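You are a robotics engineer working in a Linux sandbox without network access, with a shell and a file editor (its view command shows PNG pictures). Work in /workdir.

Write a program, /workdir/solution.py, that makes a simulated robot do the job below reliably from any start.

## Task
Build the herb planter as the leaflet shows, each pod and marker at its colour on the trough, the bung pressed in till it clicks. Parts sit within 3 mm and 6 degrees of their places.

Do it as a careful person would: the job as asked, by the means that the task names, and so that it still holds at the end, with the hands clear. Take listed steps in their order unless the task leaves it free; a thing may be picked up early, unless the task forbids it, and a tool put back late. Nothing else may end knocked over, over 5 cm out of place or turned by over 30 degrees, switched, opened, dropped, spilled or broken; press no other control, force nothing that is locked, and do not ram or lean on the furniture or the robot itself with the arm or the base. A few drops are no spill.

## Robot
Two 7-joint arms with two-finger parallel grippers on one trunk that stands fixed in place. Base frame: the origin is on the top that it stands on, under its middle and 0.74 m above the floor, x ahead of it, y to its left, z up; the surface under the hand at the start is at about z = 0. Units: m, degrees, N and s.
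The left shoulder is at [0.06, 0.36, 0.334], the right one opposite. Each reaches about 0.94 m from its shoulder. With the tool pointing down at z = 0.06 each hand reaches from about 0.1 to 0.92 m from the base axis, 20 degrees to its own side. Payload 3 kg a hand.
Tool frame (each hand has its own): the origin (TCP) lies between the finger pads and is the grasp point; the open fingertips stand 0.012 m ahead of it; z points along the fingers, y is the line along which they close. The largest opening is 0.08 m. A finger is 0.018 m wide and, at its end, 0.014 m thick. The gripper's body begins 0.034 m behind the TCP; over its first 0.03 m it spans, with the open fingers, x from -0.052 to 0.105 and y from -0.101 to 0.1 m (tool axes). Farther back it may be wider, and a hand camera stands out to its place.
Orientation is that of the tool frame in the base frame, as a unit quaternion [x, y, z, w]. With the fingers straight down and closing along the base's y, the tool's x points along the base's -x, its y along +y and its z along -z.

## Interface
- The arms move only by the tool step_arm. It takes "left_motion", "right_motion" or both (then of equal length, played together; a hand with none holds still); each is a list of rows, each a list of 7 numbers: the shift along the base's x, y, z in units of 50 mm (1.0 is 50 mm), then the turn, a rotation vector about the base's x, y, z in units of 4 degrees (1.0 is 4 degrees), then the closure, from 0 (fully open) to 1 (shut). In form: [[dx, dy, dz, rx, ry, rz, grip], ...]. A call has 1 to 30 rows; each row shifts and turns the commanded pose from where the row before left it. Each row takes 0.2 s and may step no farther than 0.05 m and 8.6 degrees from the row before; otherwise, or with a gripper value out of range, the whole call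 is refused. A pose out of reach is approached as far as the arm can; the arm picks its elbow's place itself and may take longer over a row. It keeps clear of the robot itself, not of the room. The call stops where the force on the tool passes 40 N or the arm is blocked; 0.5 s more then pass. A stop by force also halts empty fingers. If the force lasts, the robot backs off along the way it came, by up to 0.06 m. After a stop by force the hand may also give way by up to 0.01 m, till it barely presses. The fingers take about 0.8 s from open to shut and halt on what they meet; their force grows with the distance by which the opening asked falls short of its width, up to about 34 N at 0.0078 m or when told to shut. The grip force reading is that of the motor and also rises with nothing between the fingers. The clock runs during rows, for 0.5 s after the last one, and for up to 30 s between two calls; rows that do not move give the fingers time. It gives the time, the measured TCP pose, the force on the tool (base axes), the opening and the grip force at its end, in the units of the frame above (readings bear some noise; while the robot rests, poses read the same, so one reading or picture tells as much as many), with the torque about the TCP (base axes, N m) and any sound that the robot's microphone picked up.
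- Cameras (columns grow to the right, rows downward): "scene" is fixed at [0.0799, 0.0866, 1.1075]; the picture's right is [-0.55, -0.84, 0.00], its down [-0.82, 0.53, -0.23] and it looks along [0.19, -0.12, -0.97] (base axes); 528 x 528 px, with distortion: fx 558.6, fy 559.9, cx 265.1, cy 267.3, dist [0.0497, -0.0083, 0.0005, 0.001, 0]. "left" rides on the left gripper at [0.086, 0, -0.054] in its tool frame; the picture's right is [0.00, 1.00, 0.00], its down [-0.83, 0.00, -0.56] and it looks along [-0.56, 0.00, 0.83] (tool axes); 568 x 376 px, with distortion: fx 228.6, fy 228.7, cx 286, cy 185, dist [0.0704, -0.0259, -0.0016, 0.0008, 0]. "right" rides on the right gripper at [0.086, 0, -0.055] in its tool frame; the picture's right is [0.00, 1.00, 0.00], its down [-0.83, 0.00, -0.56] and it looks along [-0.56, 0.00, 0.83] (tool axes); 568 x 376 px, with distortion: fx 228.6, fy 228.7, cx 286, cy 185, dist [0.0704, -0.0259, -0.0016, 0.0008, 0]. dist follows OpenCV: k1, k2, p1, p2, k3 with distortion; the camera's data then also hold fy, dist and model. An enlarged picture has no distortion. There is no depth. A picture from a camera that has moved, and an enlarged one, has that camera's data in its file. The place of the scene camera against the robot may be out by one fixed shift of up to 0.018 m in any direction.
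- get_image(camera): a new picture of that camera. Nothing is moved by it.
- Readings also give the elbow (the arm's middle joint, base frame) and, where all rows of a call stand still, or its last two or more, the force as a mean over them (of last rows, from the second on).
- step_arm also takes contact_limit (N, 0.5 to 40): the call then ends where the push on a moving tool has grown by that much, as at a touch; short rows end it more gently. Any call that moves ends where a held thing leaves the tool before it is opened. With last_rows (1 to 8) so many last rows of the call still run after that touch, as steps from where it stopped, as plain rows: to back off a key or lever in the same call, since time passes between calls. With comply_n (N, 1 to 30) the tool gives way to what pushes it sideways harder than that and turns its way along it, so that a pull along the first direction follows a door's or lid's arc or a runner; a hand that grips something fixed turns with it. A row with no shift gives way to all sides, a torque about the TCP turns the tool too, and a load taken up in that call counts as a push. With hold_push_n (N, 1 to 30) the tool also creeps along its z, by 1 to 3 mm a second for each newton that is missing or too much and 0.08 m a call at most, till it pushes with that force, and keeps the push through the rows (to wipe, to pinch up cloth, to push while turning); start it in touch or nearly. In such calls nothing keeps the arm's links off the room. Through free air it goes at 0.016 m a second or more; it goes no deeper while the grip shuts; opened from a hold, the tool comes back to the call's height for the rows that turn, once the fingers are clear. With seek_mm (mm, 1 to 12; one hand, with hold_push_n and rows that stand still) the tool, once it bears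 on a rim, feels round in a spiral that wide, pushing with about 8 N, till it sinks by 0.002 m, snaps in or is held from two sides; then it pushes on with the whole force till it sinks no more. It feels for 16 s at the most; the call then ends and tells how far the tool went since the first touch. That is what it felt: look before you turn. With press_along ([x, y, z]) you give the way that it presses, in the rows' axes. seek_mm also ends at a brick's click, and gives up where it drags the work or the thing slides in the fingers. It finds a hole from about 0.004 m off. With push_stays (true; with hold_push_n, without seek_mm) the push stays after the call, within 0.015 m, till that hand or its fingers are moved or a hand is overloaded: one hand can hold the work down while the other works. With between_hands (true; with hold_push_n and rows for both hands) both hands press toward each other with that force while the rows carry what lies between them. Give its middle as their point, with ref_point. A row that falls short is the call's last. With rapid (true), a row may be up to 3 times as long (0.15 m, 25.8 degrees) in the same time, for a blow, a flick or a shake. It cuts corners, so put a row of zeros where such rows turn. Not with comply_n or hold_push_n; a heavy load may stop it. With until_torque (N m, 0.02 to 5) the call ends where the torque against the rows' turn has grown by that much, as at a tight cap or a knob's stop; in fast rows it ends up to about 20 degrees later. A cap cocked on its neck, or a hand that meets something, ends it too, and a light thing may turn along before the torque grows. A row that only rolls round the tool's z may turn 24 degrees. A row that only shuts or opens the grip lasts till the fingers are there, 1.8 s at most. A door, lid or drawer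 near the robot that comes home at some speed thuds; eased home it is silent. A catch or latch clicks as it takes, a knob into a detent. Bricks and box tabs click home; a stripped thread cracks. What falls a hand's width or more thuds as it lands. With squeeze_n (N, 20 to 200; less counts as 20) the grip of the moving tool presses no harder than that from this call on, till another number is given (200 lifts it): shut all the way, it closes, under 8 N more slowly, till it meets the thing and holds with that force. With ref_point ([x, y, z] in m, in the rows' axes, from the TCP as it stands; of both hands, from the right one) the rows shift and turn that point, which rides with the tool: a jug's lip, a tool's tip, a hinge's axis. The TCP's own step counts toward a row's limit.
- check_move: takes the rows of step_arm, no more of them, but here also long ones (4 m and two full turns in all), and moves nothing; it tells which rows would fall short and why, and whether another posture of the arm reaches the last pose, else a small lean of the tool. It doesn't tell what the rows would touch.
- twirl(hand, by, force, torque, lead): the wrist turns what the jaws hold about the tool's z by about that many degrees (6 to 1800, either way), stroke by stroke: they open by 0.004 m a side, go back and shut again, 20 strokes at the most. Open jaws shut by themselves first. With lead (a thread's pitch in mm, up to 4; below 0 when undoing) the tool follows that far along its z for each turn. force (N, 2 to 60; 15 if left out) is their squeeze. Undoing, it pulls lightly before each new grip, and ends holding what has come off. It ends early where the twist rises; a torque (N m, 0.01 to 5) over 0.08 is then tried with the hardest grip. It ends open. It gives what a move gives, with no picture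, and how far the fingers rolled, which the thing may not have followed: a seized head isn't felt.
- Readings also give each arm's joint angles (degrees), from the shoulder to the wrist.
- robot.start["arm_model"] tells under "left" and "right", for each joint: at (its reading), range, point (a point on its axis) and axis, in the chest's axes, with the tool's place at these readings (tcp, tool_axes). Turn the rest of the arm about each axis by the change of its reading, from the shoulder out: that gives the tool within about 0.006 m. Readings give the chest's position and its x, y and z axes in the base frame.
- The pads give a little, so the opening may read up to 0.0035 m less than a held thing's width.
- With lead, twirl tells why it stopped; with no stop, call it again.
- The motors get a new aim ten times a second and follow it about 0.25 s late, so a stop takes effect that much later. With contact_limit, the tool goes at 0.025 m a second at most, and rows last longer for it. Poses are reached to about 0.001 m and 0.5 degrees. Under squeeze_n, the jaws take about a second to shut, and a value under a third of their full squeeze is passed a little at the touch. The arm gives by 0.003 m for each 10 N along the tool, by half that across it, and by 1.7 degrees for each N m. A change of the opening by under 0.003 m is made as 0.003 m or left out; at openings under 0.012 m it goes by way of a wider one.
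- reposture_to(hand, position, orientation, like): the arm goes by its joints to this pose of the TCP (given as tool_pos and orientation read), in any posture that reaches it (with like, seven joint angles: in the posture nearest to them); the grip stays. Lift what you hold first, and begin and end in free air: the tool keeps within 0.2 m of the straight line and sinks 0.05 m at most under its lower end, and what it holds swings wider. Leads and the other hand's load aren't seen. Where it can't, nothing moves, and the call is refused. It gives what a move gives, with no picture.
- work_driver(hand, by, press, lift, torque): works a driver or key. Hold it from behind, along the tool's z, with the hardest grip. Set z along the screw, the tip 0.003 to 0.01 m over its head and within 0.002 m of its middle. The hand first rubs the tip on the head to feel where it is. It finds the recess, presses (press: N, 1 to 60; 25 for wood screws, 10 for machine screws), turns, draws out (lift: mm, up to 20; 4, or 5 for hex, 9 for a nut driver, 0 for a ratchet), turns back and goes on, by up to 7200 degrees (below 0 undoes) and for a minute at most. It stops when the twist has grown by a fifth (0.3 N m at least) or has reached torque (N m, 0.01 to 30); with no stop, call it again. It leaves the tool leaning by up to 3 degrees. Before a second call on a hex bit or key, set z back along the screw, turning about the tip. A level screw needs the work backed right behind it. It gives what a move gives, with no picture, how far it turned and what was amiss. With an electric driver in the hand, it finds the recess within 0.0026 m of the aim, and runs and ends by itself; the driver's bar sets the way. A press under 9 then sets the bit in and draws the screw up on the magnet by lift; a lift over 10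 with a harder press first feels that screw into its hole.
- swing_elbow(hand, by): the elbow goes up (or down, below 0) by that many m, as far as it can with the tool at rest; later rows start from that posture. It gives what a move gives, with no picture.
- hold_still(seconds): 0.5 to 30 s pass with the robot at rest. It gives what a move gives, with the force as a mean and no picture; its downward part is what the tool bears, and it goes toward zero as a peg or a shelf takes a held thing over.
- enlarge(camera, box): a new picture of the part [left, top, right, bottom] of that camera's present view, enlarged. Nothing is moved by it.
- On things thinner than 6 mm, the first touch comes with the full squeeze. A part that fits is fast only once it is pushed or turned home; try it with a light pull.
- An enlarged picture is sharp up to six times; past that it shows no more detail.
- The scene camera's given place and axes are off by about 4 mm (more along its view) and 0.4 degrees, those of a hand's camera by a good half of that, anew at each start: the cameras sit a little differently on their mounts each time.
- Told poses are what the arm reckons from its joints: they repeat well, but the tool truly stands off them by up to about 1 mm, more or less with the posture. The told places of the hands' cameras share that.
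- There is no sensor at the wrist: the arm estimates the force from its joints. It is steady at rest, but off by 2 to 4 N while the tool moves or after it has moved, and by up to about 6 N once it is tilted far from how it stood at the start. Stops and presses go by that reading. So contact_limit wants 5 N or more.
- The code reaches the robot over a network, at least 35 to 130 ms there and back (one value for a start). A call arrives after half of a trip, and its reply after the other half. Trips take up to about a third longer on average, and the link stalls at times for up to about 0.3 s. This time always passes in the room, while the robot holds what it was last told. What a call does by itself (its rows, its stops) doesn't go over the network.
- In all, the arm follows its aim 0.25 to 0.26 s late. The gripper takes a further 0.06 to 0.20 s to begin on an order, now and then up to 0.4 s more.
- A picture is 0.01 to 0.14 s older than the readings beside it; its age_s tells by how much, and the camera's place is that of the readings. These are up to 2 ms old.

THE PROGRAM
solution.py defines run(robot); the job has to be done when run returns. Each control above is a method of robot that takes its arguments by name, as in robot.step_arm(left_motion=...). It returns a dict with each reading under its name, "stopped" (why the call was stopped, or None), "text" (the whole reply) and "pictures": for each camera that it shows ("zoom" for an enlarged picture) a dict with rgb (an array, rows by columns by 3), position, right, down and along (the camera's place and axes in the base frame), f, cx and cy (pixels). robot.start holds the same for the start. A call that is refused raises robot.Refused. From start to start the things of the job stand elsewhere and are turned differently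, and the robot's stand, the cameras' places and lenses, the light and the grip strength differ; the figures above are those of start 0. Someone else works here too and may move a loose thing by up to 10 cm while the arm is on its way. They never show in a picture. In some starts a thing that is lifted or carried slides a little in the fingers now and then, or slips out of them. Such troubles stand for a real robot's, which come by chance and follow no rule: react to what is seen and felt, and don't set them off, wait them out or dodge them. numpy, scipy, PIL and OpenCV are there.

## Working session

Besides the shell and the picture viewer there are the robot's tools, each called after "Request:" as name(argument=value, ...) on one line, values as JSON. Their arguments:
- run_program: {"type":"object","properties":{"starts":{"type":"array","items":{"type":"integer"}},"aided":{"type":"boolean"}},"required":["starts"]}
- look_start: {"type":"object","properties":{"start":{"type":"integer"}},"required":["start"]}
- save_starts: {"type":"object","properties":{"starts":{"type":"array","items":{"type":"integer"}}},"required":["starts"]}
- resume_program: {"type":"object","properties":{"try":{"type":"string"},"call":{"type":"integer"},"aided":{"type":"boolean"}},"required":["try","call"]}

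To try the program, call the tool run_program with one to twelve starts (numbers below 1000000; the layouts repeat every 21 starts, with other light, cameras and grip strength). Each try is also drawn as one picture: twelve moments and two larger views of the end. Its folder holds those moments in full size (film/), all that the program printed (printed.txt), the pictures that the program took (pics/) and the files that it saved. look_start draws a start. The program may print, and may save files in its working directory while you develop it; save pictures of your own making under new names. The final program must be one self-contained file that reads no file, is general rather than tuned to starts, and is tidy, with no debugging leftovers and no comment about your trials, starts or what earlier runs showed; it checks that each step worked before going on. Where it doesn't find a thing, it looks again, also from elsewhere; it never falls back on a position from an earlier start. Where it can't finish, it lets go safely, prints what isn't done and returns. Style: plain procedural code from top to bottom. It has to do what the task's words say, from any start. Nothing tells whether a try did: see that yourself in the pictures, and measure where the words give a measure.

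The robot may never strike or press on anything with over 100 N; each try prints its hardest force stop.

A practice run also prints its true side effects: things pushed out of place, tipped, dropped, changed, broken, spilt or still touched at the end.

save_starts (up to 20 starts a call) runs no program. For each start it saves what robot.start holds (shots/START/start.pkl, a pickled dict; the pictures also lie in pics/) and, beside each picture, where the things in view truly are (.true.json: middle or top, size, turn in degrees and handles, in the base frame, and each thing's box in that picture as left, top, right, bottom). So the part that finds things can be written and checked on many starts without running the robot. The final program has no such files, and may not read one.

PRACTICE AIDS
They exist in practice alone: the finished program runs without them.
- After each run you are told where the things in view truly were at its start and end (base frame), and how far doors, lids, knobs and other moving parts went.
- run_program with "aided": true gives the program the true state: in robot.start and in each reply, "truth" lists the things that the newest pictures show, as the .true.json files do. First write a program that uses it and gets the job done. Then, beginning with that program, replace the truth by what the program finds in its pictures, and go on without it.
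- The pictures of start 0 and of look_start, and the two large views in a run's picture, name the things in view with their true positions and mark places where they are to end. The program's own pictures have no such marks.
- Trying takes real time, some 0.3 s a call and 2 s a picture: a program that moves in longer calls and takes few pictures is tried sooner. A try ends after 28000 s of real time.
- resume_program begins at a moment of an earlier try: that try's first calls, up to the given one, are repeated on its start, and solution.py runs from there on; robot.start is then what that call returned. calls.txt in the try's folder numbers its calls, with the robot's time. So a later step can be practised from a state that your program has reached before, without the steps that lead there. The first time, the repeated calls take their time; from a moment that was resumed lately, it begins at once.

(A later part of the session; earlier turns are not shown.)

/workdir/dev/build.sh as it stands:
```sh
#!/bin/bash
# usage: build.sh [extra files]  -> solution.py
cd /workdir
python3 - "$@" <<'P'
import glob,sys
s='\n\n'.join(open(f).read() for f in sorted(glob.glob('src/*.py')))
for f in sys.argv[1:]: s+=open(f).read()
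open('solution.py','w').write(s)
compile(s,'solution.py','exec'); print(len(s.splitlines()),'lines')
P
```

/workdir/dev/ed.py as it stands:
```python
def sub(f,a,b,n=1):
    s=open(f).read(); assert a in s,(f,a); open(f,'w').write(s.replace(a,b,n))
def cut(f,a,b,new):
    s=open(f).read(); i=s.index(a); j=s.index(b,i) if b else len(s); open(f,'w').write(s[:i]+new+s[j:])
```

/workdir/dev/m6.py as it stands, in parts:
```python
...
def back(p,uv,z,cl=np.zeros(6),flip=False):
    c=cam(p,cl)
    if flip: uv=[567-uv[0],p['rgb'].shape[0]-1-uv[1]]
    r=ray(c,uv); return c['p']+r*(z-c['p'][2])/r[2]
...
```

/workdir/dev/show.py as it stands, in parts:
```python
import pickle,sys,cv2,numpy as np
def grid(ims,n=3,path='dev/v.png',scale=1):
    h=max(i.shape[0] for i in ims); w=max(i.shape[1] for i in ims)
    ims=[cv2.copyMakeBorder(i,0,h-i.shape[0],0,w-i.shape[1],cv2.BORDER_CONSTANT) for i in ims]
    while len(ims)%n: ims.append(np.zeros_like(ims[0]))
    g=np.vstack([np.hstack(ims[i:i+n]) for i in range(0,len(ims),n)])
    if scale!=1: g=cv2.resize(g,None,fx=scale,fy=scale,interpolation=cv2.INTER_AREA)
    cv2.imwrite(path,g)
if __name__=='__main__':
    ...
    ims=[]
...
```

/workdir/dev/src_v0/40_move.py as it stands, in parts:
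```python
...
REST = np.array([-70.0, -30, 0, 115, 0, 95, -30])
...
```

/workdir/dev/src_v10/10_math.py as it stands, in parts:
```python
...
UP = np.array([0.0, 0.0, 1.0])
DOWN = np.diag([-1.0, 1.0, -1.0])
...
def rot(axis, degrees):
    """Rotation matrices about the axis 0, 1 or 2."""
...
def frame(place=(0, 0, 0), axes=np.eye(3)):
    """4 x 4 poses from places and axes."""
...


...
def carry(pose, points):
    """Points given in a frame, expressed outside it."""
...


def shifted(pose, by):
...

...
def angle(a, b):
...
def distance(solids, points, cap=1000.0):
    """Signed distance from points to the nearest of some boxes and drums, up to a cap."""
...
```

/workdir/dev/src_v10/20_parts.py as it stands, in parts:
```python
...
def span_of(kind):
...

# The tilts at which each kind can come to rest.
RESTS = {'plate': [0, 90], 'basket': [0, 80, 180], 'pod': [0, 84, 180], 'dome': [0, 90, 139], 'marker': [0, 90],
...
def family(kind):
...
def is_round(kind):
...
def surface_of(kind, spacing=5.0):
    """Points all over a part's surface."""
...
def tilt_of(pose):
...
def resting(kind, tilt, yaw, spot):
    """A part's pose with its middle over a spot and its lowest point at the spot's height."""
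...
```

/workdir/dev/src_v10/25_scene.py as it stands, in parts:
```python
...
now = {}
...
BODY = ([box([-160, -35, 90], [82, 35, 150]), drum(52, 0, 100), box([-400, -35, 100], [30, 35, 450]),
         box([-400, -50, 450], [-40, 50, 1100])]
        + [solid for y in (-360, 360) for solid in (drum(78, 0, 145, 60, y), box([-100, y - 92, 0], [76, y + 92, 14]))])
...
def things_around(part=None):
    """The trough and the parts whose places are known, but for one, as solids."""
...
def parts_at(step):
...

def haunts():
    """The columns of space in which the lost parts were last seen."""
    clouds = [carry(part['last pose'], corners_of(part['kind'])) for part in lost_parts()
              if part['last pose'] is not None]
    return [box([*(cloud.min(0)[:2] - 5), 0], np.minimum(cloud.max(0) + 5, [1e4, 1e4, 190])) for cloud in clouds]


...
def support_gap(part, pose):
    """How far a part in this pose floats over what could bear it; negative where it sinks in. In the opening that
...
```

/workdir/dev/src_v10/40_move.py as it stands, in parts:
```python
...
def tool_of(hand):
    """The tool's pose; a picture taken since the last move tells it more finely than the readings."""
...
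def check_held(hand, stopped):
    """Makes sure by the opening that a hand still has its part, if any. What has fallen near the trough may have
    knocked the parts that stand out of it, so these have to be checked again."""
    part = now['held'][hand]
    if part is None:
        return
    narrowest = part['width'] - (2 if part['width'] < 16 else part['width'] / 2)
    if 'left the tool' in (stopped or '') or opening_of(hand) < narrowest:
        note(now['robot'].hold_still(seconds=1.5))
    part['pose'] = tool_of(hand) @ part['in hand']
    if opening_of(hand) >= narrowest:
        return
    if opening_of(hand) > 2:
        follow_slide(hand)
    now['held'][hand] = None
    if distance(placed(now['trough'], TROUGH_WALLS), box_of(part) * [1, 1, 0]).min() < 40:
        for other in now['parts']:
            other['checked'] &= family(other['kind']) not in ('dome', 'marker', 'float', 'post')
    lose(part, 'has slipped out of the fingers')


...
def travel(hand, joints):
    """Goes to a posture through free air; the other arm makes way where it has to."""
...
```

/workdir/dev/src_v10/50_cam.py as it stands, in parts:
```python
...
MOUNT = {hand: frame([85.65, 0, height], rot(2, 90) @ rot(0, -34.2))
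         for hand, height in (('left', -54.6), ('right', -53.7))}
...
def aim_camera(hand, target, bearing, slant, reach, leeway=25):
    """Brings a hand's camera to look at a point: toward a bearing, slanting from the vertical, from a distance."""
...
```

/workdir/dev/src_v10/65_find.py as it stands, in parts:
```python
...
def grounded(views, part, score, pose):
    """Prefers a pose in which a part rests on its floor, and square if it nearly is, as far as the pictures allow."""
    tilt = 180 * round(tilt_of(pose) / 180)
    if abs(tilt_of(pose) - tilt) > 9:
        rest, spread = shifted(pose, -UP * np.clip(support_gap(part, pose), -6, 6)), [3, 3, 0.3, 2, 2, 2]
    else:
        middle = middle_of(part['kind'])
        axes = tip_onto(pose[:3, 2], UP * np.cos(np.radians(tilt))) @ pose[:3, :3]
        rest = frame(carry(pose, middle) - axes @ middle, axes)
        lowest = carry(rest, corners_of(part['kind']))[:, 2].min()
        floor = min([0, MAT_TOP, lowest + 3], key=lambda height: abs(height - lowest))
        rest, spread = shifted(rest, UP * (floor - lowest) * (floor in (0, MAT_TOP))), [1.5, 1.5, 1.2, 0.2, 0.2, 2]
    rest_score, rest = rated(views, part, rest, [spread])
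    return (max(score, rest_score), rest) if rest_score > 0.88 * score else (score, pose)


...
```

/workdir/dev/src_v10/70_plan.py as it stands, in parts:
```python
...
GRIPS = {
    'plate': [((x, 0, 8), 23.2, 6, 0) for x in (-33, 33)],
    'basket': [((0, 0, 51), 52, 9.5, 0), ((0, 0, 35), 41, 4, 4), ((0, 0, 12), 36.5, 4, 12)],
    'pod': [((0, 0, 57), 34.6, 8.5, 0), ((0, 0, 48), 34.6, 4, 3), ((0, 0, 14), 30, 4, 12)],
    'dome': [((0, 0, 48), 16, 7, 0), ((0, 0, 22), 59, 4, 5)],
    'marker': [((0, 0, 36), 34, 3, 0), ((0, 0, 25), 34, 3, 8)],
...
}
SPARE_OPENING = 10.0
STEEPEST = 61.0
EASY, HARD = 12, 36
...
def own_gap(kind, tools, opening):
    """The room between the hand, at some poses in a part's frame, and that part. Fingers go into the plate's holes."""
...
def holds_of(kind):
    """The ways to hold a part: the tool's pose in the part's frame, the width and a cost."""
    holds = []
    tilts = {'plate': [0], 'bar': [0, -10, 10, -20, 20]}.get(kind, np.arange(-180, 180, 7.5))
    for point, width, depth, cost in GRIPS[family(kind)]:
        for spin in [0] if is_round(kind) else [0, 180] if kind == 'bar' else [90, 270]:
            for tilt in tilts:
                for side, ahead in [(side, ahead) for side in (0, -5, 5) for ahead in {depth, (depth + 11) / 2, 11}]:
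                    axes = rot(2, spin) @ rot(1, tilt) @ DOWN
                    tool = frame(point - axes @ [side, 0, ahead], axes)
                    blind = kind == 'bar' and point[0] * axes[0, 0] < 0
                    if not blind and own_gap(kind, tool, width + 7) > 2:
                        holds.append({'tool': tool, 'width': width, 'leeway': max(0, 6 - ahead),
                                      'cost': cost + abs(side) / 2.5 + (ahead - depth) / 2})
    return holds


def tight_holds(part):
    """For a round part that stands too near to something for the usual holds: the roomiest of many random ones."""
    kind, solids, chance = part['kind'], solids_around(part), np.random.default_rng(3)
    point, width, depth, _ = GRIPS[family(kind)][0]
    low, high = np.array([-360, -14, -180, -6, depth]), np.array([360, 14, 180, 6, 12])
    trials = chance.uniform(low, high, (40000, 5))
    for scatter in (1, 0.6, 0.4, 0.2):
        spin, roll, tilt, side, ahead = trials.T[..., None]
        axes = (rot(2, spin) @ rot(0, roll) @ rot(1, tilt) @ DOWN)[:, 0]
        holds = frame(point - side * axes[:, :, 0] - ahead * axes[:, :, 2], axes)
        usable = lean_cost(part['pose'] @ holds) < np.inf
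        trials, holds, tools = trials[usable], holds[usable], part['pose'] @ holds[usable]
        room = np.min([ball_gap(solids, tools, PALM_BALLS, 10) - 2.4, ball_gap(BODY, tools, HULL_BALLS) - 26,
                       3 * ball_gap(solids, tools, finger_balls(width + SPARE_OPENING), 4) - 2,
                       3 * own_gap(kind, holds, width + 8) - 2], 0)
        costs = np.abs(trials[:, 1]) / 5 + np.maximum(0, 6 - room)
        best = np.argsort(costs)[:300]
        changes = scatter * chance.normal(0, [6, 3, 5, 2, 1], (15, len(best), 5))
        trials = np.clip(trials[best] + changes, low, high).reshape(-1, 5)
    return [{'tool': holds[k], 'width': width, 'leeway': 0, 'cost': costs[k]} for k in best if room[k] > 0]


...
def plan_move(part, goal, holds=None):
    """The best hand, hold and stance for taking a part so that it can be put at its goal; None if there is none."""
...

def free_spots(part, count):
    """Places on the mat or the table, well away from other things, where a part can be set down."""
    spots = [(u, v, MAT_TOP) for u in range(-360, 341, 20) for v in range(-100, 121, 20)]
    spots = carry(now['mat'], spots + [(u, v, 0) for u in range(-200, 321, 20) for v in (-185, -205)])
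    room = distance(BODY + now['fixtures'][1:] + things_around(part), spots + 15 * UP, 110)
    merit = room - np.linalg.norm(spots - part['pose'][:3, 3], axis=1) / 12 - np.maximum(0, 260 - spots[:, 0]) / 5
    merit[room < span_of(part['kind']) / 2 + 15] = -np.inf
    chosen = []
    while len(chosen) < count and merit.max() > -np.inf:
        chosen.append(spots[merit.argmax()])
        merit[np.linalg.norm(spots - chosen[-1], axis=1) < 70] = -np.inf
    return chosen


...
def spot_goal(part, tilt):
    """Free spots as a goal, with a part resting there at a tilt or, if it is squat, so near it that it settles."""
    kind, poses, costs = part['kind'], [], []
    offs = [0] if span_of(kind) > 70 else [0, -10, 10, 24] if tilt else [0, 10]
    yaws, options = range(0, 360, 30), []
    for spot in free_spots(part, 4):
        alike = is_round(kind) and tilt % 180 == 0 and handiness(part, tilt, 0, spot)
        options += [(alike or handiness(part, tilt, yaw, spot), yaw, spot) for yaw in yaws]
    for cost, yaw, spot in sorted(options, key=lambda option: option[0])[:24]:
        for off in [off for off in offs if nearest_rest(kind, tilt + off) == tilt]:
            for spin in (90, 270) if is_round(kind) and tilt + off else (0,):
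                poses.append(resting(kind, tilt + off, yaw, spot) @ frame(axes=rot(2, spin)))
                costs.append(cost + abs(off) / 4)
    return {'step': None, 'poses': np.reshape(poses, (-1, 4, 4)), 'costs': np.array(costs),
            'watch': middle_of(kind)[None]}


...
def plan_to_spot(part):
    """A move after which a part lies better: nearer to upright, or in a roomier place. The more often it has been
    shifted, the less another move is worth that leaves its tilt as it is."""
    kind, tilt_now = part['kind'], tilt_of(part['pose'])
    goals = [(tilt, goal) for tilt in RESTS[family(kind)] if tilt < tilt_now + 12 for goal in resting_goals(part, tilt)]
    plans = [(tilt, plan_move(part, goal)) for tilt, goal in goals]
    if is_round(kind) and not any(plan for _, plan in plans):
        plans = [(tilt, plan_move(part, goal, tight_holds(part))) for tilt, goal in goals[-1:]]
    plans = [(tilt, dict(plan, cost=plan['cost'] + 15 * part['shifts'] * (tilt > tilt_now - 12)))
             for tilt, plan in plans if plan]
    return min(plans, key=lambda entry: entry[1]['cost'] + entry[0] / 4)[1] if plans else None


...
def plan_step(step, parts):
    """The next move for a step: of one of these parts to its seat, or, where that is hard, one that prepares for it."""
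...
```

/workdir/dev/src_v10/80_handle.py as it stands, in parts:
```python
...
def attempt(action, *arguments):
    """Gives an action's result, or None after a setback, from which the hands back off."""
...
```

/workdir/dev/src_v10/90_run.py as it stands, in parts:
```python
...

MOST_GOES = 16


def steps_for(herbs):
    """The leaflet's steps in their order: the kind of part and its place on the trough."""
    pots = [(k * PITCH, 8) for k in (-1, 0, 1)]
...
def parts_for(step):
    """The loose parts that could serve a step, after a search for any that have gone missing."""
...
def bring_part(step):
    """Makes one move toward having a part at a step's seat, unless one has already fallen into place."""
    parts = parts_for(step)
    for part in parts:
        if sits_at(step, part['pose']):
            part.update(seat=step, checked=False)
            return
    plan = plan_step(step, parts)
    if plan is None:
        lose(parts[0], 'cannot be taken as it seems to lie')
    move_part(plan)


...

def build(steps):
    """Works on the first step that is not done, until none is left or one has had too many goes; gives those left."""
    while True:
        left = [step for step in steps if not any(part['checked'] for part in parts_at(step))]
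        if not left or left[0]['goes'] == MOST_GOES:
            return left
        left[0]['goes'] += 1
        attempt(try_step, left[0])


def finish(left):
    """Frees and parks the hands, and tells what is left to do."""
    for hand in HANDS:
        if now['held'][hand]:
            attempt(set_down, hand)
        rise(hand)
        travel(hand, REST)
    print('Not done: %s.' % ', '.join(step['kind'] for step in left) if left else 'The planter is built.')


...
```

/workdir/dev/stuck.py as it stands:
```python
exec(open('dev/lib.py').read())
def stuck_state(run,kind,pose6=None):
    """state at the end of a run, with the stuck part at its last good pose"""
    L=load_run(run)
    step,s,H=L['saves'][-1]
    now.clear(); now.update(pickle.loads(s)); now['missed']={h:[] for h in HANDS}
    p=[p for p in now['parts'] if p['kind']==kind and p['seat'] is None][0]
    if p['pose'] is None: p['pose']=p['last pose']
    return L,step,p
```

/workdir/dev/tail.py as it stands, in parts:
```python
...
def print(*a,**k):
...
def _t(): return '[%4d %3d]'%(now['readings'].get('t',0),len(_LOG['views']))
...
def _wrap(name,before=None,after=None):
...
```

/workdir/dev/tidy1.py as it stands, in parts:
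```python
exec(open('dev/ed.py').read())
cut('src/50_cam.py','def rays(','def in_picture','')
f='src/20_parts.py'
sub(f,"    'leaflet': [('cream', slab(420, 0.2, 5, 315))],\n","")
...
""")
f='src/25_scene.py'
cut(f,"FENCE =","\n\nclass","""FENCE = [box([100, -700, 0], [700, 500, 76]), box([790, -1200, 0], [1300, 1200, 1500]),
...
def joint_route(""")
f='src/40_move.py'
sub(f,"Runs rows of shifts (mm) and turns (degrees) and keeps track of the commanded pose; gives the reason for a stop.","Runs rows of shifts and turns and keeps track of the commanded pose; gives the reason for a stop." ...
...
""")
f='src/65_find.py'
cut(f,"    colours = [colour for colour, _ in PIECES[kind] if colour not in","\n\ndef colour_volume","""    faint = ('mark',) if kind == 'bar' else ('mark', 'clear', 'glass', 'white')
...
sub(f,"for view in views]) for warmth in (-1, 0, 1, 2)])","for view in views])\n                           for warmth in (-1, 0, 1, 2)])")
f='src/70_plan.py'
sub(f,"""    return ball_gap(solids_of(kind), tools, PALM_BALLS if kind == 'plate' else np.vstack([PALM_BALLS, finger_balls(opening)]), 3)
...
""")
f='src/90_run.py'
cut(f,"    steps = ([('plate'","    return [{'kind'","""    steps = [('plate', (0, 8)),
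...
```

```bash
cd /workdir && export OMP_NUM_THREADS=1 OPENBLAS_NUM_THREADS=1 && cat > /tmp/e2.py <<'EOF'
exec(open('dev/ed.py').read())
# looking over again
sub('src/25_scene.py','''def haunts():''','''def doubt(families):
    """Has the seated parts of some families checked again."""
    for part in now['parts']:
        part['checked'] &= family(part['kind']) not in families


def haunts():''')
sub('src/20_parts.py','''# The tilts at which each kind can come to rest.''','''# The parts that stand out of the finished trough, where they can be knocked off.
STANDING = ('dome', 'marker', 'float', 'post')

# The tilts at which each kind can come to rest.''')
sub('src/40_move.py','''        for other in now['parts']:
            other['checked'] &= family(other['kind']) not in ('dome', 'marker', 'float', 'post')
''','''        doubt(STANDING)
''')
sub('src/90_run.py','''MOST_GOES = 16
''','''MOST_GOES = 16

# After how many steps the planter is looked over, before the next ones cover or hem in these parts, and at the end.
STAGES = [(4, ('basket',)), (7, ('pod',)), (18, STANDING), (19, STANDING)]
''')
sub('src/90_run.py','''    """Makes one move toward having a part at a step's seat, unless one has already fallen into place."""
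    parts = parts_for(step)
''','''    """Makes one move toward having a part at a step's seat, unless one has already fallen into place. To redo an
    earlier step, the bar has to come off first."""
    parts, bar = parts_for(step), now['parts'][-1]
''')
sub('src/90_run.py','''    plan = plan_step(step, parts)
    if plan is None:''','''    if bar['seat']:
        bar['seat'], parts = None, [bar]
        plan = plan_to_spot(bar)
    else:
        plan = plan_step(step, parts)
    if plan is None:''')
cut('src/90_run.py','def build(steps):','def finish(left):','''def steps_left(steps):
    return [step for step in steps if not any(part['checked'] for part in parts_at(step))]


def work_through(steps):
    """Works on the first step that is not done, until none is left or one has had too many goes; tells which."""
    while steps_left(steps):
        step = steps_left(steps)[0]
        if step['goes'] == MOST_GOES:
            return False
        step['goes'] += 1
        attempt(try_step, step)
    return True


def build(steps):
    """Does the steps in stages. After each, a camera goes to where the whole planter shows, and what no longer sits
    at its seat is put back. Gives the steps that are left."""
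    for count, families in STAGES:
        if not work_through(steps[:count]):
            break
        travel('right', REST)
        aim_camera('left', carry(now['trough'], (0, 0, 100)), 0, 38, 290)
        doubt(families)
    work_through(steps)
    return steps_left(steps)


''')
# a fitted pose does not sink into its floor
sub('src/65_find.py','''    """Prefers a pose in which a part rests on its floor, and square if it nearly is, as far as the pictures allow."""
    tilt = 180 * round(tilt_of(pose) / 180)
    if abs(tilt_of(pose) - tilt) > 9:
''','''    """Prefers a pose in which a part rests on its floor, and square if it nearly is, as far as the pictures allow.
    One that lies is not let sink in, since the fingers must get under its middle."""
    tilt = 180 * round(tilt_of(pose) / 180)
    lying = abs(tilt_of(pose) - tilt) > 9
    if lying:
''')
sub('src/65_find.py','''    return (max(score, rest_score), rest) if rest_score > 0.88 * score else (score, pose)
''','''    if rest_score > 0.88 * score:
        score, pose = max(score, rest_score), rest
    return score, shifted(pose, UP * lying * np.clip(-support_gap(part, pose), 0, 1.5))
''')
# more holds
sub('src/70_plan.py','''SPARE_OPENING = 10.0
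''','''ENDWISE_GRIPS = {'marker': [((0, 0, 23), 45.6, 11, 20)]}
SPARE_OPENING = 10.0
''')
cut('src/70_plan.py','''    for point, width, depth, cost in GRIPS[family(kind)]:
        for spin in''','def tight_holds','''    spins = [0] if is_round(kind) else [0, 180] if kind == 'bar' else [90, 270]
    grips = [(grip, rot(2, spin)) for grip in GRIPS[family(kind)] for spin in spins]
    grips += [(grip, rot(0, roll)) for grip in ENDWISE_GRIPS.get(family(kind), []) for roll in (-90, 90)]
    for (point, width, depth, cost), across in grips:
        for tilt in tilts:
            for side, ahead in [(side, ahead) for side in (0, -5, 5) for ahead in {depth, (depth + 11) / 2, 11}]:
                axes = across @ rot(1, tilt) @ DOWN
                tool = frame(point - axes @ [side, 0, ahead], axes)
                blind = kind == 'bar' and point[0] * axes[0, 0] < 0
                if not blind and own_gap(kind, tool, width + 7) > 2:
                    holds.append({'tool': tool, 'width': width, 'leeway': max(0, 6 - ahead),
                                  'cost': cost + abs(side) / 2.5 + (ahead - depth) / 2})
    return holds


''')
sub('src/70_plan.py','def tight_holds(part):','def tight_holds(part, grip):')
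sub('src/70_plan.py','    point, width, depth, _ = GRIPS[family(kind)][0]\n','    point, width, depth, _ = grip\n')
sub('src/70_plan.py','''    if is_round(kind) and not any(plan for _, plan in plans):
        plans = [(tilt, plan_move(part, goal, tight_holds(part))) for tilt, goal in goals[-1:]]
''','''    for grip in GRIPS[family(kind)] if is_round(kind) else []:
        if not any(plan for _, plan in plans):
            plans = [(tilt, plan_move(part, goal, tight_holds(part, grip))) for tilt, goal in goals[-1:]]
''')
# spots for the bar
sub('src/70_plan.py','''def free_spots(part, count):''','''def room_at(part, points):
    """How far some points are from all but the ground and a part."""
    return distance(BODY + now['fixtures'][1:] + things_around(part), points, 110)


def free_spots(part, count):''')
sub('src/70_plan.py','''    room = distance(BODY + now['fixtures'][1:] + things_around(part), spots + 15 * UP, 110)
''','''    room = room_at(part, spots + 15 * UP)
''')
sub('src/70_plan.py','''    merit[room < span_of(part['kind']) / 2 + 15] = -np.inf''','''    merit[room < min(span_of(part['kind']) / 2 + 15, 100)] = -np.inf''')
sub('src/70_plan.py','''    yaws, options = range(0, 360, 30), []
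    for spot in free_spots(part, 4):
''','''    options = []
    for spot in free_spots(part, 4):
        yaws = [yaw for yaw in range(0, 360, 30)
                if room_at(part, carry(resting(kind, tilt, yaw, spot), surface_of(kind, 11.0))).min() > 10]
''')
EOF
python3 /tmp/e2.py; cat > dev/t302b.py <<'EOF'
exec(open('dev/stuck.py').read())
for run,kind in (('302','green marker'),('304','yellow marker'),('305','tube'),('307','dome')):
    if run not in sys.argv: continue
    L,step,p=stuck_state('runs/061_start'+run,kind)
    p['pose']=shifted(p['pose'],UP*np.clip(-support_gap(p,p['pose']),0,1.5))
    t=time.time(); r=plan_step(step,[p])
    print(run,r and (r['part']['kind'],r['hand'],round(r['cost']),r['hold']['width'],'lean %.0f'%angle(r['tool'][:3,2],-UP),r['goal']['step'] and r['goal']['step']['place']),'%.0fs'%(time.time()-t),flush=True)
EOF
(python3 dev/t302b.py 302 304 & python3 dev/t302b.py 305 307; wait)
```

```text
302 ('green marker', 'right', 66, 45.6, 'lean 44', None) 8s
304 ('yellow marker', 'left', 34, 34, 'lean 45', (66.0, -39)) 2s
305 ('bar', 'right', 11, 32, 'lean 0', None) 18s
307 ('dome', 'left', 81, 59, 'lean 21', None) 126s
```

```bash
cd /workdir && cat >> dev/tail.py <<'EOF'
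_wrap('doubt',before=lambda f:print(_t(),'LOOK OVER',f,(tool_of('left')@MOUNT['left'])[:3,3]))
EOF
dev/build.sh && python3 dev/lint.py | grep -v "^\[" ; dev/build.sh dev/tail.py
```

```text
2425 lines
unused function run
over120 0 over130 0 (120, 2057)
2517 lines
```

Request:
run_program(starts=[177,179])

```text
start 177: the program ran to its end; ended at 1076 s after 571 calls; force stops 0; side effects: none; picture: runs/063_start177/film.png
truly, at the start (base frame, m): herb planter trough middle [0.362, -0.175, 0.041], turned -89.0 degrees; pot plate middle [0.248, -0.177, 0.018], turned -89.0 degrees; pot basket middle [0.181, -0.42, 0.022], turned -41.0 degrees; seedling dome middle [0.284, -0.525, 0.037], turned -95.0 degrees; basil pod middle [0.341, 0.05, 0.042], turned -89.0 degrees; basil marker middle [0.305, 0.114, 0.034], turned -89.0 degrees; pot basket middle [0.351, -0.409, 0.038], turned -129.0 degrees; seedling dome middle [0.366, -0.547, 0.037], turned -8.0 degrees; thyme pod middle [0.469, 0.028, 0.042], turned 80.0 degrees; thyme marker middle [0.36, 0.115, 0.034], turned -89.0 degrees; pot basket middle [0.456, -0.409, 0.038], turned -89.0 degrees; seedling dome middle [0.515, -0.523, 0.037], turned 16.0 degrees; chives pod middle [0.17, -0.035, 0.016], turned -92.0 degrees; chives marker middle [0.25, 0.114, 0.034], turned -89.0 degrees; gauge tube middle [0.265, 0.179, 0.052], turned -89.0 degrees; level float middle [0.33, 0.18, 0.06], turned -89.0 degrees
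truly, at the end (base frame, m): herb planter trough middle [0.362, -0.175, 0.041], turned -89.0 degrees; pot plate middle [0.37, -0.174, 0.074], turned -89.0 degrees; pot basket middle [0.37, -0.24, 0.063], turned 106.0 degrees; seedling dome middle [0.371, -0.241, 0.108], turned -37.0 degrees; basil pod middle [0.369, -0.109, 0.071], turned -114.0 degrees; basil marker middle [0.322, -0.11, 0.079], turned -89.0 degrees; pot basket middle [0.369, -0.174, 0.063], turned -81.0 degrees; seedling dome middle [0.37, -0.174, 0.108], turned 67.0 degrees; thyme pod middle [0.37, -0.175, 0.071], turned 40.0 degrees; thyme marker middle [0.323, -0.176, 0.079], turned -89.0 degrees; pot basket middle [0.369, -0.108, 0.063], turned -16.0 degrees; seedling dome middle [0.368, -0.108, 0.108], turned 52.0 degrees; chives pod middle [0.37, -0.239, 0.071], turned -78.0 degrees; chives marker middle [0.324, -0.241, 0.079], turned -90.0 degrees; gauge tube middle [0.333, -0.296, 0.06], turned 43.0 degrees; level float middle [0.333, -0.297, 0.068], turned -42.0 degrees
The planter is built.

start 179: the program ran to its end; ended at 1038 s after 546 calls; force stops 0; side effects: none; picture: runs/063_start179/film.png
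truly, at the start (base frame, m): herb planter trough middle [0.352, -0.138, 0.041], turned -88.0 degrees; pot plate middle [0.238, -0.142, 0.018], turned -88.0 degrees; pot basket middle [0.195, -0.36, 0.032], turned 68.0 degrees; basil pod middle [0.326, 0.086, 0.042], turned -88.0 degrees; basil marker middle [0.289, 0.15, 0.034], turned -88.0 degrees; pot basket middle [0.36, -0.373, 0.038], turned -88.0 degrees; seedling dome middle [0.328, -0.45, 0.037], turned 167.0 degrees; thyme pod middle [0.487, 0.135, 0.042], turned -33.0 degrees; thyme marker middle [0.344, 0.152, 0.034], turned -88.0 degrees; pot basket middle [0.448, -0.349, 0.038], turned 30.0 degrees; seedling dome middle [0.491, -0.464, 0.037], turned -177.0 degrees; chives pod middle [0.239, 0.047, 0.042], turned 84.0 degrees; chives marker middle [0.234, 0.148, 0.034], turned -88.0 degrees; gauge tube middle [0.247, 0.214, 0.052], turned -88.0 degrees; level float middle [0.312, 0.216, 0.06], turned -88.0 degrees; lamp post middle [0.414, 0.155, 0.095], turned -88.0 degrees
truly, at the end (base frame, m): herb planter trough middle [0.352, -0.138, 0.041], turned -88.0 degrees; pot plate middle [0.36, -0.137, 0.074], turned -88.0 degrees; pot basket middle [0.363, -0.203, 0.063], turned -85.0 degrees; seedling dome middle [0.363, -0.203, 0.108], turned 54.0 degrees; basil pod middle [0.357, -0.072, 0.071], turned -103.0 degrees; basil marker middle [0.31, -0.073, 0.079], turned -88.0 degrees; pot basket middle [0.36, -0.137, 0.063], turned -47.0 degrees; seedling dome middle [0.36, -0.137, 0.108], turned -134.0 degrees; thyme pod middle [0.36, -0.137, 0.071], turned -70.0 degrees; thyme marker middle [0.313, -0.139, 0.079], turned -88.0 degrees; pot basket middle [0.357, -0.071, 0.063], turned 88.0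 degrees; seedling dome middle [0.357, -0.071, 0.108], turned -49.0 degrees; chives pod middle [0.363, -0.204, 0.071], turned 48.0 degrees; chives marker middle [0.315, -0.205, 0.079], turned -88.0 degrees; gauge tube middle [0.327, -0.26, 0.06], turned 36.0 degrees; level float middle [0.327, -0.26, 0.068], turned -109.0 degrees
The planter is built.
```

```bash
cd /workdir && for s in 177 179; do echo "--- $s"; awk '/LOOK OVER/{f=1} /==/{f=0} f' runs/063_start$s/debug.txt | grep -v "  trough" | cut -c1-120; grep -E "Setback|STAGE" runs/063_start$s/debug.txt | cut -c1-120; done; python3 dev/spot.py runs/062_start177 195,-420,25 from=225 to=305 r=80 s=310
```

```text
--- 177
[ 333  49] LOOK OVER ('basket',) [ 182.24 -175.3   327.42]
[ 333  50]    confirm 0.60 [-0.39  0.24  0.22  0.18  0.15 -0.  ] 
[ 333  51]    confirm 0.59 [ 0.04  0.13  0.05 -0.07  0.33 -0.  ] 
[ 333  52]    confirm 0.56 [-0.16  0.2   0.03 -0.16  0.25 -0.  ] 
[ 538  77] LOOK OVER ('pod',) [ 183.24 -176.67  328.63]
[ 538  78]    confirm 0.83 [-0.14 -0.11  1.16 -0.05  0.66 -0.  ] 
[ 538  79]    confirm 0.77 [-0.17 -0.14  0.92 -0.13  0.66 -0.  ] 
[ 538  80]    confirm 0.80 [-0.74 -0.82  0.88  1.22  0.03 -0.  ] 
[1017 156] LOOK OVER ('dome', 'marker', 'float', 'post') [ 182.13 -176.93  329.17]
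[1017 157]    confirm 0.66 [-0.53 -1.37  0.76  0.02 -0.17  0.  ] 
[1017 158]    confirm 0.58 [-0.15 -1.07 -0.05 -0.35 -1.2  -0.  ] 
[1017 159]    confirm 0.65 [ 0.09 -0.28  0.6   0.16 -0.32  0.  ] 
[1017 160]    confirm 0.71 [ 0.02  0.25 -0.34 -0.45 -0.27 -0.06] 
[1017 161]    confirm 0.80 [-0.17 -0.02 -0.12 -0.63 -0.12 -0.1 ] 
[1017 162]    confirm 0.66 [-0.2  -0.06 -0.26 -0.36 -0.08 -0.17] 
[1017 163]    confirm 0.69 [-0.25 -0.06 -0.24 -0.54 -0.37 -0.  ] 
[1017 164]    confirm 0.81 [ 0.48  0.34 -0.74 -0.3  -0.13  0.  ] 
[1017 165]    confirm 0.80 [-0.09  0.4  -0.64 -0.35 -0.03  0.  ] 
[1067 172] LOOK OVER ('dome', 'marker', 'float', 'post') [ 181.99 -177.01  327.93]
[1067 173]    confirm 0.62 [-0.45 -1.12  0.76  0.17 -0.   -0.  ] 
[1067 174]    confirm 0.55 [-0.3  -1.06 -0.06 -0.11 -0.36  0.  ] 
[1067 175]    confirm 0.62 [ 0.49 -0.73  1.28  0.01 -0.17  0.  ] 
[1067 176]    confirm 0.72 [ 0.46 -0.04  0.17 -0.67 -0.2   0.09] 
[1067 177]    confirm 0.83 [ 0.53 -0.27  0.47 -0.61 -0.07 -0.01] 
[1067 178]    confirm 0.63 [-0.85 -0.1   0.08 -0.31 -0.03 -0.11] 
[1067 179]    confirm 0.73 [ 0.33  0.1  -0.04 -0.47 -0.64 -0.  ] 
[1067 180]    confirm 0.83 [ 0.5   0.48 -0.24 -0.11 -0.21  0.  ] 
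[1067 181]    confirm 0.78 [-0.19  0.52 -0.17 -0.08 -0.02  0.  ] 
The planter is built.
cpu 220
[ 198  37] == basket: right cost 66 lean 44 yaw -164 at [ 207. -418.   17.   79.  -83.] STAGE (24s)
Setback: the basket has turned in the fingers.
[ 415  66] == yellow pod: right cost 44 lean 20 yaw 2 at [202. -36.  13.  85. -88.] STAGE (20s)
--- 179
[ 321  48] LOOK OVER ('basket',) [ 172.73 -138.26  326.58]
[ 321  49]    confirm 0.60 [-0.6  -0.48  0.45  0.4   0.45 -0.  ] 
[ 321  50]    confirm 0.60 [-0.58  0.02  0.37  0.44  0.36 -0.  ] 
[ 321  51]    confirm 0.58 [-0.69 -0.41  0.61  0.26  0.31 -0.  ] 
[ 440  72] LOOK OVER ('pod',) [ 171.84 -139.82  326.14]
[ 440  73]    confirm 0.88 [ 0.37 -0.03  1.    0.31  0.47 -0.  ] 
[ 440  74]    confirm 0.86 [ 0.12 -0.22  0.86  0.58  0.28 -0.  ] 
[ 440  75]    confirm 0.84 [ 0.11  0.22  1.44  0.66  0.53 -0.  ] 
[ 974 159] LOOK OVER ('dome', 'marker', 'float', 'post') [ 172.83 -140.66  328.09]
[ 974 160]    confirm 0.70 [-0.57  0.2  -0.15  0.15 -0.05 -0.  ] 
[ 974 161]    confirm 0.67 [ 0.27 -0.91 -0.11  0.17 -0.97  0.  ] 
[ 974 162]    confirm 0.67 [ 0.06 -0.25  0.36  0.37 -0.1   0.  ] 
[ 974 163]    confirm 0.71 [-0.57  0.19 -0.54 -0.13 -0.13 -0.46] 
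[ 974 164]    confirm 0.81 [-0.34  0.05 -0.05 -0.4  -0.06 -0.13] 
[ 974 165]    confirm 0.67 [ 0.04  0.11 -0.1  -0.06 -0.03 -0.05] 
[ 974 166]    confirm 0.71 [-0.03  0.01  0.   -0.25  0.33  0.  ] 
[ 974 167]    confirm 0.85 [-0.37 -0.49 -0.5   0.07  0.04  0.  ] 
[ 974 168]    confirm 0.86 [-0.29 -0.57 -0.56 -0.03 -0.01 -0.  ] 
[1027 175] LOOK OVER ('dome', 'marker', 'float', 'post') [ 173.19 -140.19  327.99]
[1027 176]    confirm 0.63 [ 0.1  -0.11  0.45 -0.09 -0.18  0.  ] 
[1027 177]    confirm 0.65 [-0.11 -0.36  0.48 -0.01 -0.36  0.  ] 
[1027 178]    confirm 0.68 [ 0.31 -0.52  0.84  0.    0.01  0.  ] 
[1027 179]    confirm 0.70 [-0.23 -0.01 -0.04 -0.24 -0.03 -0.27] 
[1027 180]    confirm 0.82 [ 0.17 -0.18  0.25 -0.59 -0.02 -0.1 ] 
[1027 181]    confirm 0.67 [-0.07  0.04  0.06 -0.16 -0.09 -0.04] 
[1027 182]    confirm 0.74 [-0.    0.01  0.05 -0.23  0.3   0.  ] 
[1027 183]    confirm 0.89 [-0.39 -0.33 -0.18  0.07  0.14  0.  ] 
[1027 184]    confirm 0.84 [ 0.26  0.7   0.76  0.99 -0.42  0.  ] 
The planter is built.
cpu 196
[ 205  37] == basket: left cost 46 lean 27 yaw 3 at [ 207. -361.    7.   26.  -87.] STAGE (11s)
2
```

View /workdir/dev/v.png

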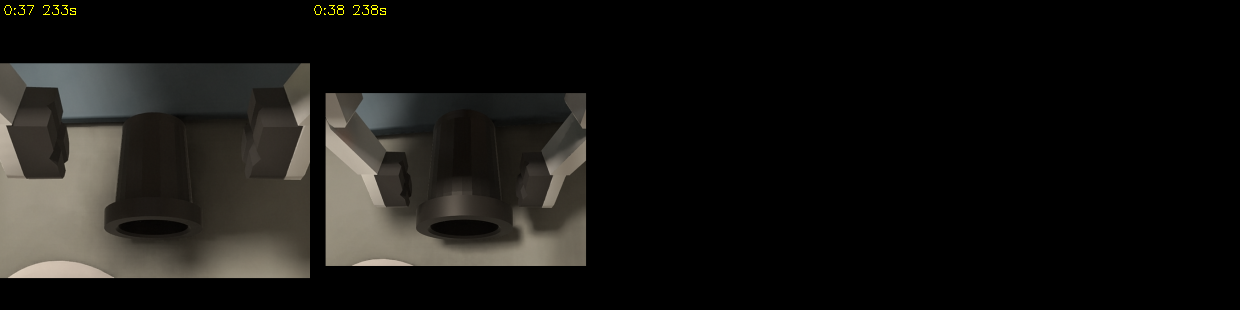

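```bash
cd /workdir && ls && ls dev src && cat dev/build.sh && wc -l src/*.py && cat dev/drop.py && ls runs | tail -20
```

```text
dev
pics
runs
shots
solution.py
src
start0
dev:
b1.py
b2.py
bounds.pkl
build.sh
c1.py
c2.py
c3.py
cases.pkl
cols.pkl
d1.py
d2.py
debug_v9.py
dims.py
drop.py
e1.py
e2.py
e3.py
e4.py
e40.py
e41.py
e5.py
e6.py
e7.py
e8.py
ed.py
ends.py
eq.py
exp_plate.py
f1.py
f2.py
f3.py
f4.py
f5.py
f6.py
f7.py
final_v10.py
final_v7.py
final_v8.py
final_v9.py
fits.pkl
fold.py
fold2.py
g1.py
g2.py
g3.py
g4.py
g5.py
g6.py
g7.py
g8.py
h1.py
h2.py
k5.py
k6.py
k7.py
kind.py
lib.py
lint.py
m1.py
m10.py
m2.py
m3.py
m4.py
m5.py
m6.py
m7.py
m8.py
m9.py
meas.py
mirror.py
mirror2.py
mont.py
mont0.png
mont1.png
mont2.png
o1.txt
o2.txt
ov.py
ov2.py
p1.py
p10.py
p11.py
p12.py
p13.py
p2.py
p3.py
p4.py
p5.py
p6.py
p7.py
p8.py
p9.py
pa.txt
pall.sh
pb.txt
q1.py
q2.py
q3.py
r.py
replan.py
resume.py
routes.py
routes2.py
s1.py
s2.py
s2_030_start10.pkl
s2_030_start16.pkl
s2_031_start15.pkl
s2_031_start19.pkl
s3.py
s4.py
s5.py
s6.py
s7.py
s8.py
show.py
sol_027.py
spot.py
src_v0
src_v1
src_v10
src_v2
src_v3
src_v4
src_v5
src_v6
src_v7
src_v8
src_v9
stub.py
stuck.py
sum.sh
sv.py
t1.py
t130.py
t158.py
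t158b.py
t172.py
t172b.py
t172c.py
t2.py
t3.py
t302.py
t302b.py
t307.py
t4.py
tail.py
tidy1.py
v.png
v1.png
v2.png
world0.pkl
world1.pkl
world11.pkl
world12.pkl
world14.pkl
world17.pkl
world3.pkl
world4.pkl
world5.pkl
world6.pkl
world8.pkl
world9.pkl
x1.py
x2.py
x3.py
xlib.py

src:
00_head.py
10_math.py
20_parts.py
25_scene.py
30_kin.py
32_clear.py
40_move.py
50_cam.py
55_colour.py
60_fit.py
65_find.py
70_plan.py
75_survey.py
80_handle.py
90_run.py
#!/bin/bash
# usage: build.sh [extra files]  -> solution.py
cd /workdir
python3 - "$@" <<'P'
import glob,sys
s='\n\n'.join(open(f).read() for f in sorted(glob.glob('src/*.py')))
for f in sys.argv[1:]: s+=open(f).read()
open('solution.py','w').write(s)
compile(s,'solution.py','exec'); print(len(s.splitlines()),'lines')
P
     7 src/00_head.py
   154 src/10_math.py
   134 src/20_parts.py
   113 src/25_scene.py
    81 src/30_kin.py
   155 src/32_clear.py
   184 src/40_move.py
    88 src/50_cam.py
    72 src/55_colour.py
   229 src/60_fit.py
   274 src/65_find.py
   290 src/70_plan.py
   123 src/75_survey.py
   361 src/80_handle.py
   132 src/90_run.py
  2397 total

# ======== practice only: lets go of parts in mid-carry to exercise the recovery
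_DOOM={'rng':None,'next':None}
_take0=take
def take(plan):
    if _DOOM['rng'] is None: _DOOM['rng']=np.random.default_rng(int(1e4*abs(np.sum(now['robot'].start['left_joint angles']))+1e6*abs(now['robot'].start['right_tool_pos'][0])))
    _take0(plan)
    _DOOM['next']=_DOOM['rng'].choice([0,1,_DOOM['rng'].random(),_DOOM['rng'].random()]) if _DOOM['rng'].random()<0.15 else None
_swing0=swing
def swing(hand,joints,splits=5):
    if now['held'][hand] and _DOOM['next'] is not None and splits==5:
        f,_DOOM['next']=_DOOM['next'],None
        if f>0: _swing0(hand,joints_of(hand)+f*(joints-joints_of(hand)),4)
        p=now['held'][hand]
        print(_t(),'INJECTED DROP',p['kind'],'%.2f'%f,p['pose'][:3,3],carry(inverse(now['trough']),p['pose'][:3,3]))
        set_jaws(hand,p['width']+6); set_jaws(hand,0,squeeze_n=GENTLE_GRIP)
    return _swing0(hand,joints,splits)
061_start302
061_start303
061_start304
061_start305
061_start306
061_start307
061_start308
061_start309
062_start173
062_start174
062_start175
062_start176
062_start177
062_start178
062_start179
062_start180
062_start181
062_start182
063_start177
063_start179
```

```bash
cd /workdir && cat src/90_run.py
```

```text
# ---------------------------------------------------------------- the job

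MOST_GOES = 16

# After how many steps the planter is looked over, before the next ones cover or hem in these parts, and at the end.
STAGES = [(4, ('basket',)), (7, ('pod',)), (18, STANDING), (19, STANDING)]


def steps_for(herbs):
    """The leaflet's steps in their order: the kind of part and its place on the trough."""
    pots = [(k * PITCH, 8) for k in (-1, 0, 1)]
    steps = [('plate', (0, 8)),
             *[('basket', pot) for pot in pots],
             *[(herb + ' pod', pot) for herb, pot in zip(herbs, pots)],
             *[('dome', pot) for pot in pots],
             *[(herb + ' marker', (pot[0], -39)) for herb, pot in zip(herbs, pots)],
             ('bung', (-121, -30)), ('tube', (121, -30)), ('float', (121, -30)),
             *[('post', place) for place in POST_PLACES],
             ('bar', (0, 8))]
    return [{'kind': kind, 'place': place, 'spare': False, 'goes': 0} for kind, place in steps]


def parts_for(step):
    """The loose parts that could serve a step, after a search for any that have gone missing."""
    for part in lost_parts():
        if part['pose'] is None and not part['searches']:
            search(part)
    parts = [part for part in now['parts'] if part['kind'] == step['kind'] and part['seat'] is None]
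    if all(part['pose'] is None for part in parts) and parts[0]['searches'] < 3:
        search(parts[0])
    if all(part['pose'] is None for part in parts):
        raise Setback('the %s is nowhere to be seen' % step['kind'])
    return [part for part in parts if part['pose'] is not None]


def move_part(plan):
    """Takes a part and puts it at its goal; if that fails three times, it is set down."""
    part, hand, step = plan['part'], plan['hand'], plan['goal']['step']
    take(plan)
    for _ in range(3):
        if now['held'][hand]:
            attempt(put, hand, seat_goal(part, step) if step else plan['goal'])
    if now['held'][hand]:
        set_down(hand)


def bring_part(step):
    """Makes one move toward having a part at a step's seat, unless one has already fallen into place. To redo an
    earlier step, the bar has to come off first."""
    parts, bar = parts_for(step), now['parts'][-1]
    for part in parts:
        if sits_at(step, part['pose']):
            part.update(seat=step, checked=False)
            return
    if bar['seat']:
        bar['seat'], parts = None, [bar]
        plan = plan_to_spot(bar)
    else:
        plan = plan_step(step, parts)
    if plan is None:
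        lose(parts[0], 'cannot be taken as it seems to lie')
    move_part(plan)


def try_step(step):
    """One go at a step: brings a part if its seat is empty, and checks the one that is there."""
    if not parts_at(step):
        bring_part(step)
    for part in parts_at(step):
        if part['kind'] != 'bung':
            confirm(part)
        elif not any(attempt(press_home, part, push) or has_clicked() for push in BUNG_PUSHES):
            lose(part, 'does not go home')
        part['checked'] = True


def steps_left(steps):
    return [step for step in steps if not any(part['checked'] for part in parts_at(step))]


def work_through(steps):
    """Works on the first step that is not done, until none is left or one has had too many goes; tells which."""
    while steps_left(steps):
        step = steps_left(steps)[0]
        if step['goes'] == MOST_GOES:
            return False
        step['goes'] += 1
        attempt(try_step, step)
    return True


def build(steps):
    """Does the steps in stages. After each, a camera goes to where the whole planter shows, and what no longer sits
    at its seat is put back. Gives the steps that are left."""
    for count, families in STAGES:
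        if not work_through(steps[:count]):
            break
        travel('right', REST)
        aim_camera('left', carry(now['trough'], (0, 0, 100)), 0, 38, 290)
        doubt(families)
    work_through(steps)
    return steps_left(steps)


def finish(left):
    """Frees and parks the hands, and tells what is left to do."""
    for hand in HANDS:
        if now['held'][hand]:
            attempt(set_down, hand)
        rise(hand)
        travel(hand, REST)
    print('Not done: %s.' % ', '.join(step['kind'] for step in left) if left else 'The planter is built.')


def begin(robot):
    now.clear()
    now.update({'robot': robot, 'trough': None, 'fixtures': UNSEEN, 'lens': robot.start['pictures'], 'heard': '',
                'missed': {hand: [] for hand in HANDS}, 'closure': dict.fromkeys(HANDS, 0),
                'held': dict.fromkeys(HANDS), 'tool offset': dict.fromkeys(HANDS, np.zeros(3))})
    now['parts'] = [{'kind': step['kind'], 'pose': None, 'last pose': None, 'seat': None, 'checked': False,
                     'bound for': None, 'has stuck': False, 'searches': 1, 'shifts': 0} for step in steps_for(HERBS)]
    note(robot.start)
    now['aim'] = {hand: tool_of(hand) for hand in HANDS}


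def run(robot):
    begin(robot)
    travel('right', REST)
    herbs = survey() or survey()
    if herbs is None:
        print('The trough or its labels could not be made out.')
    finish(build(steps_for(herbs)) if herbs else steps_for(HERBS))
```

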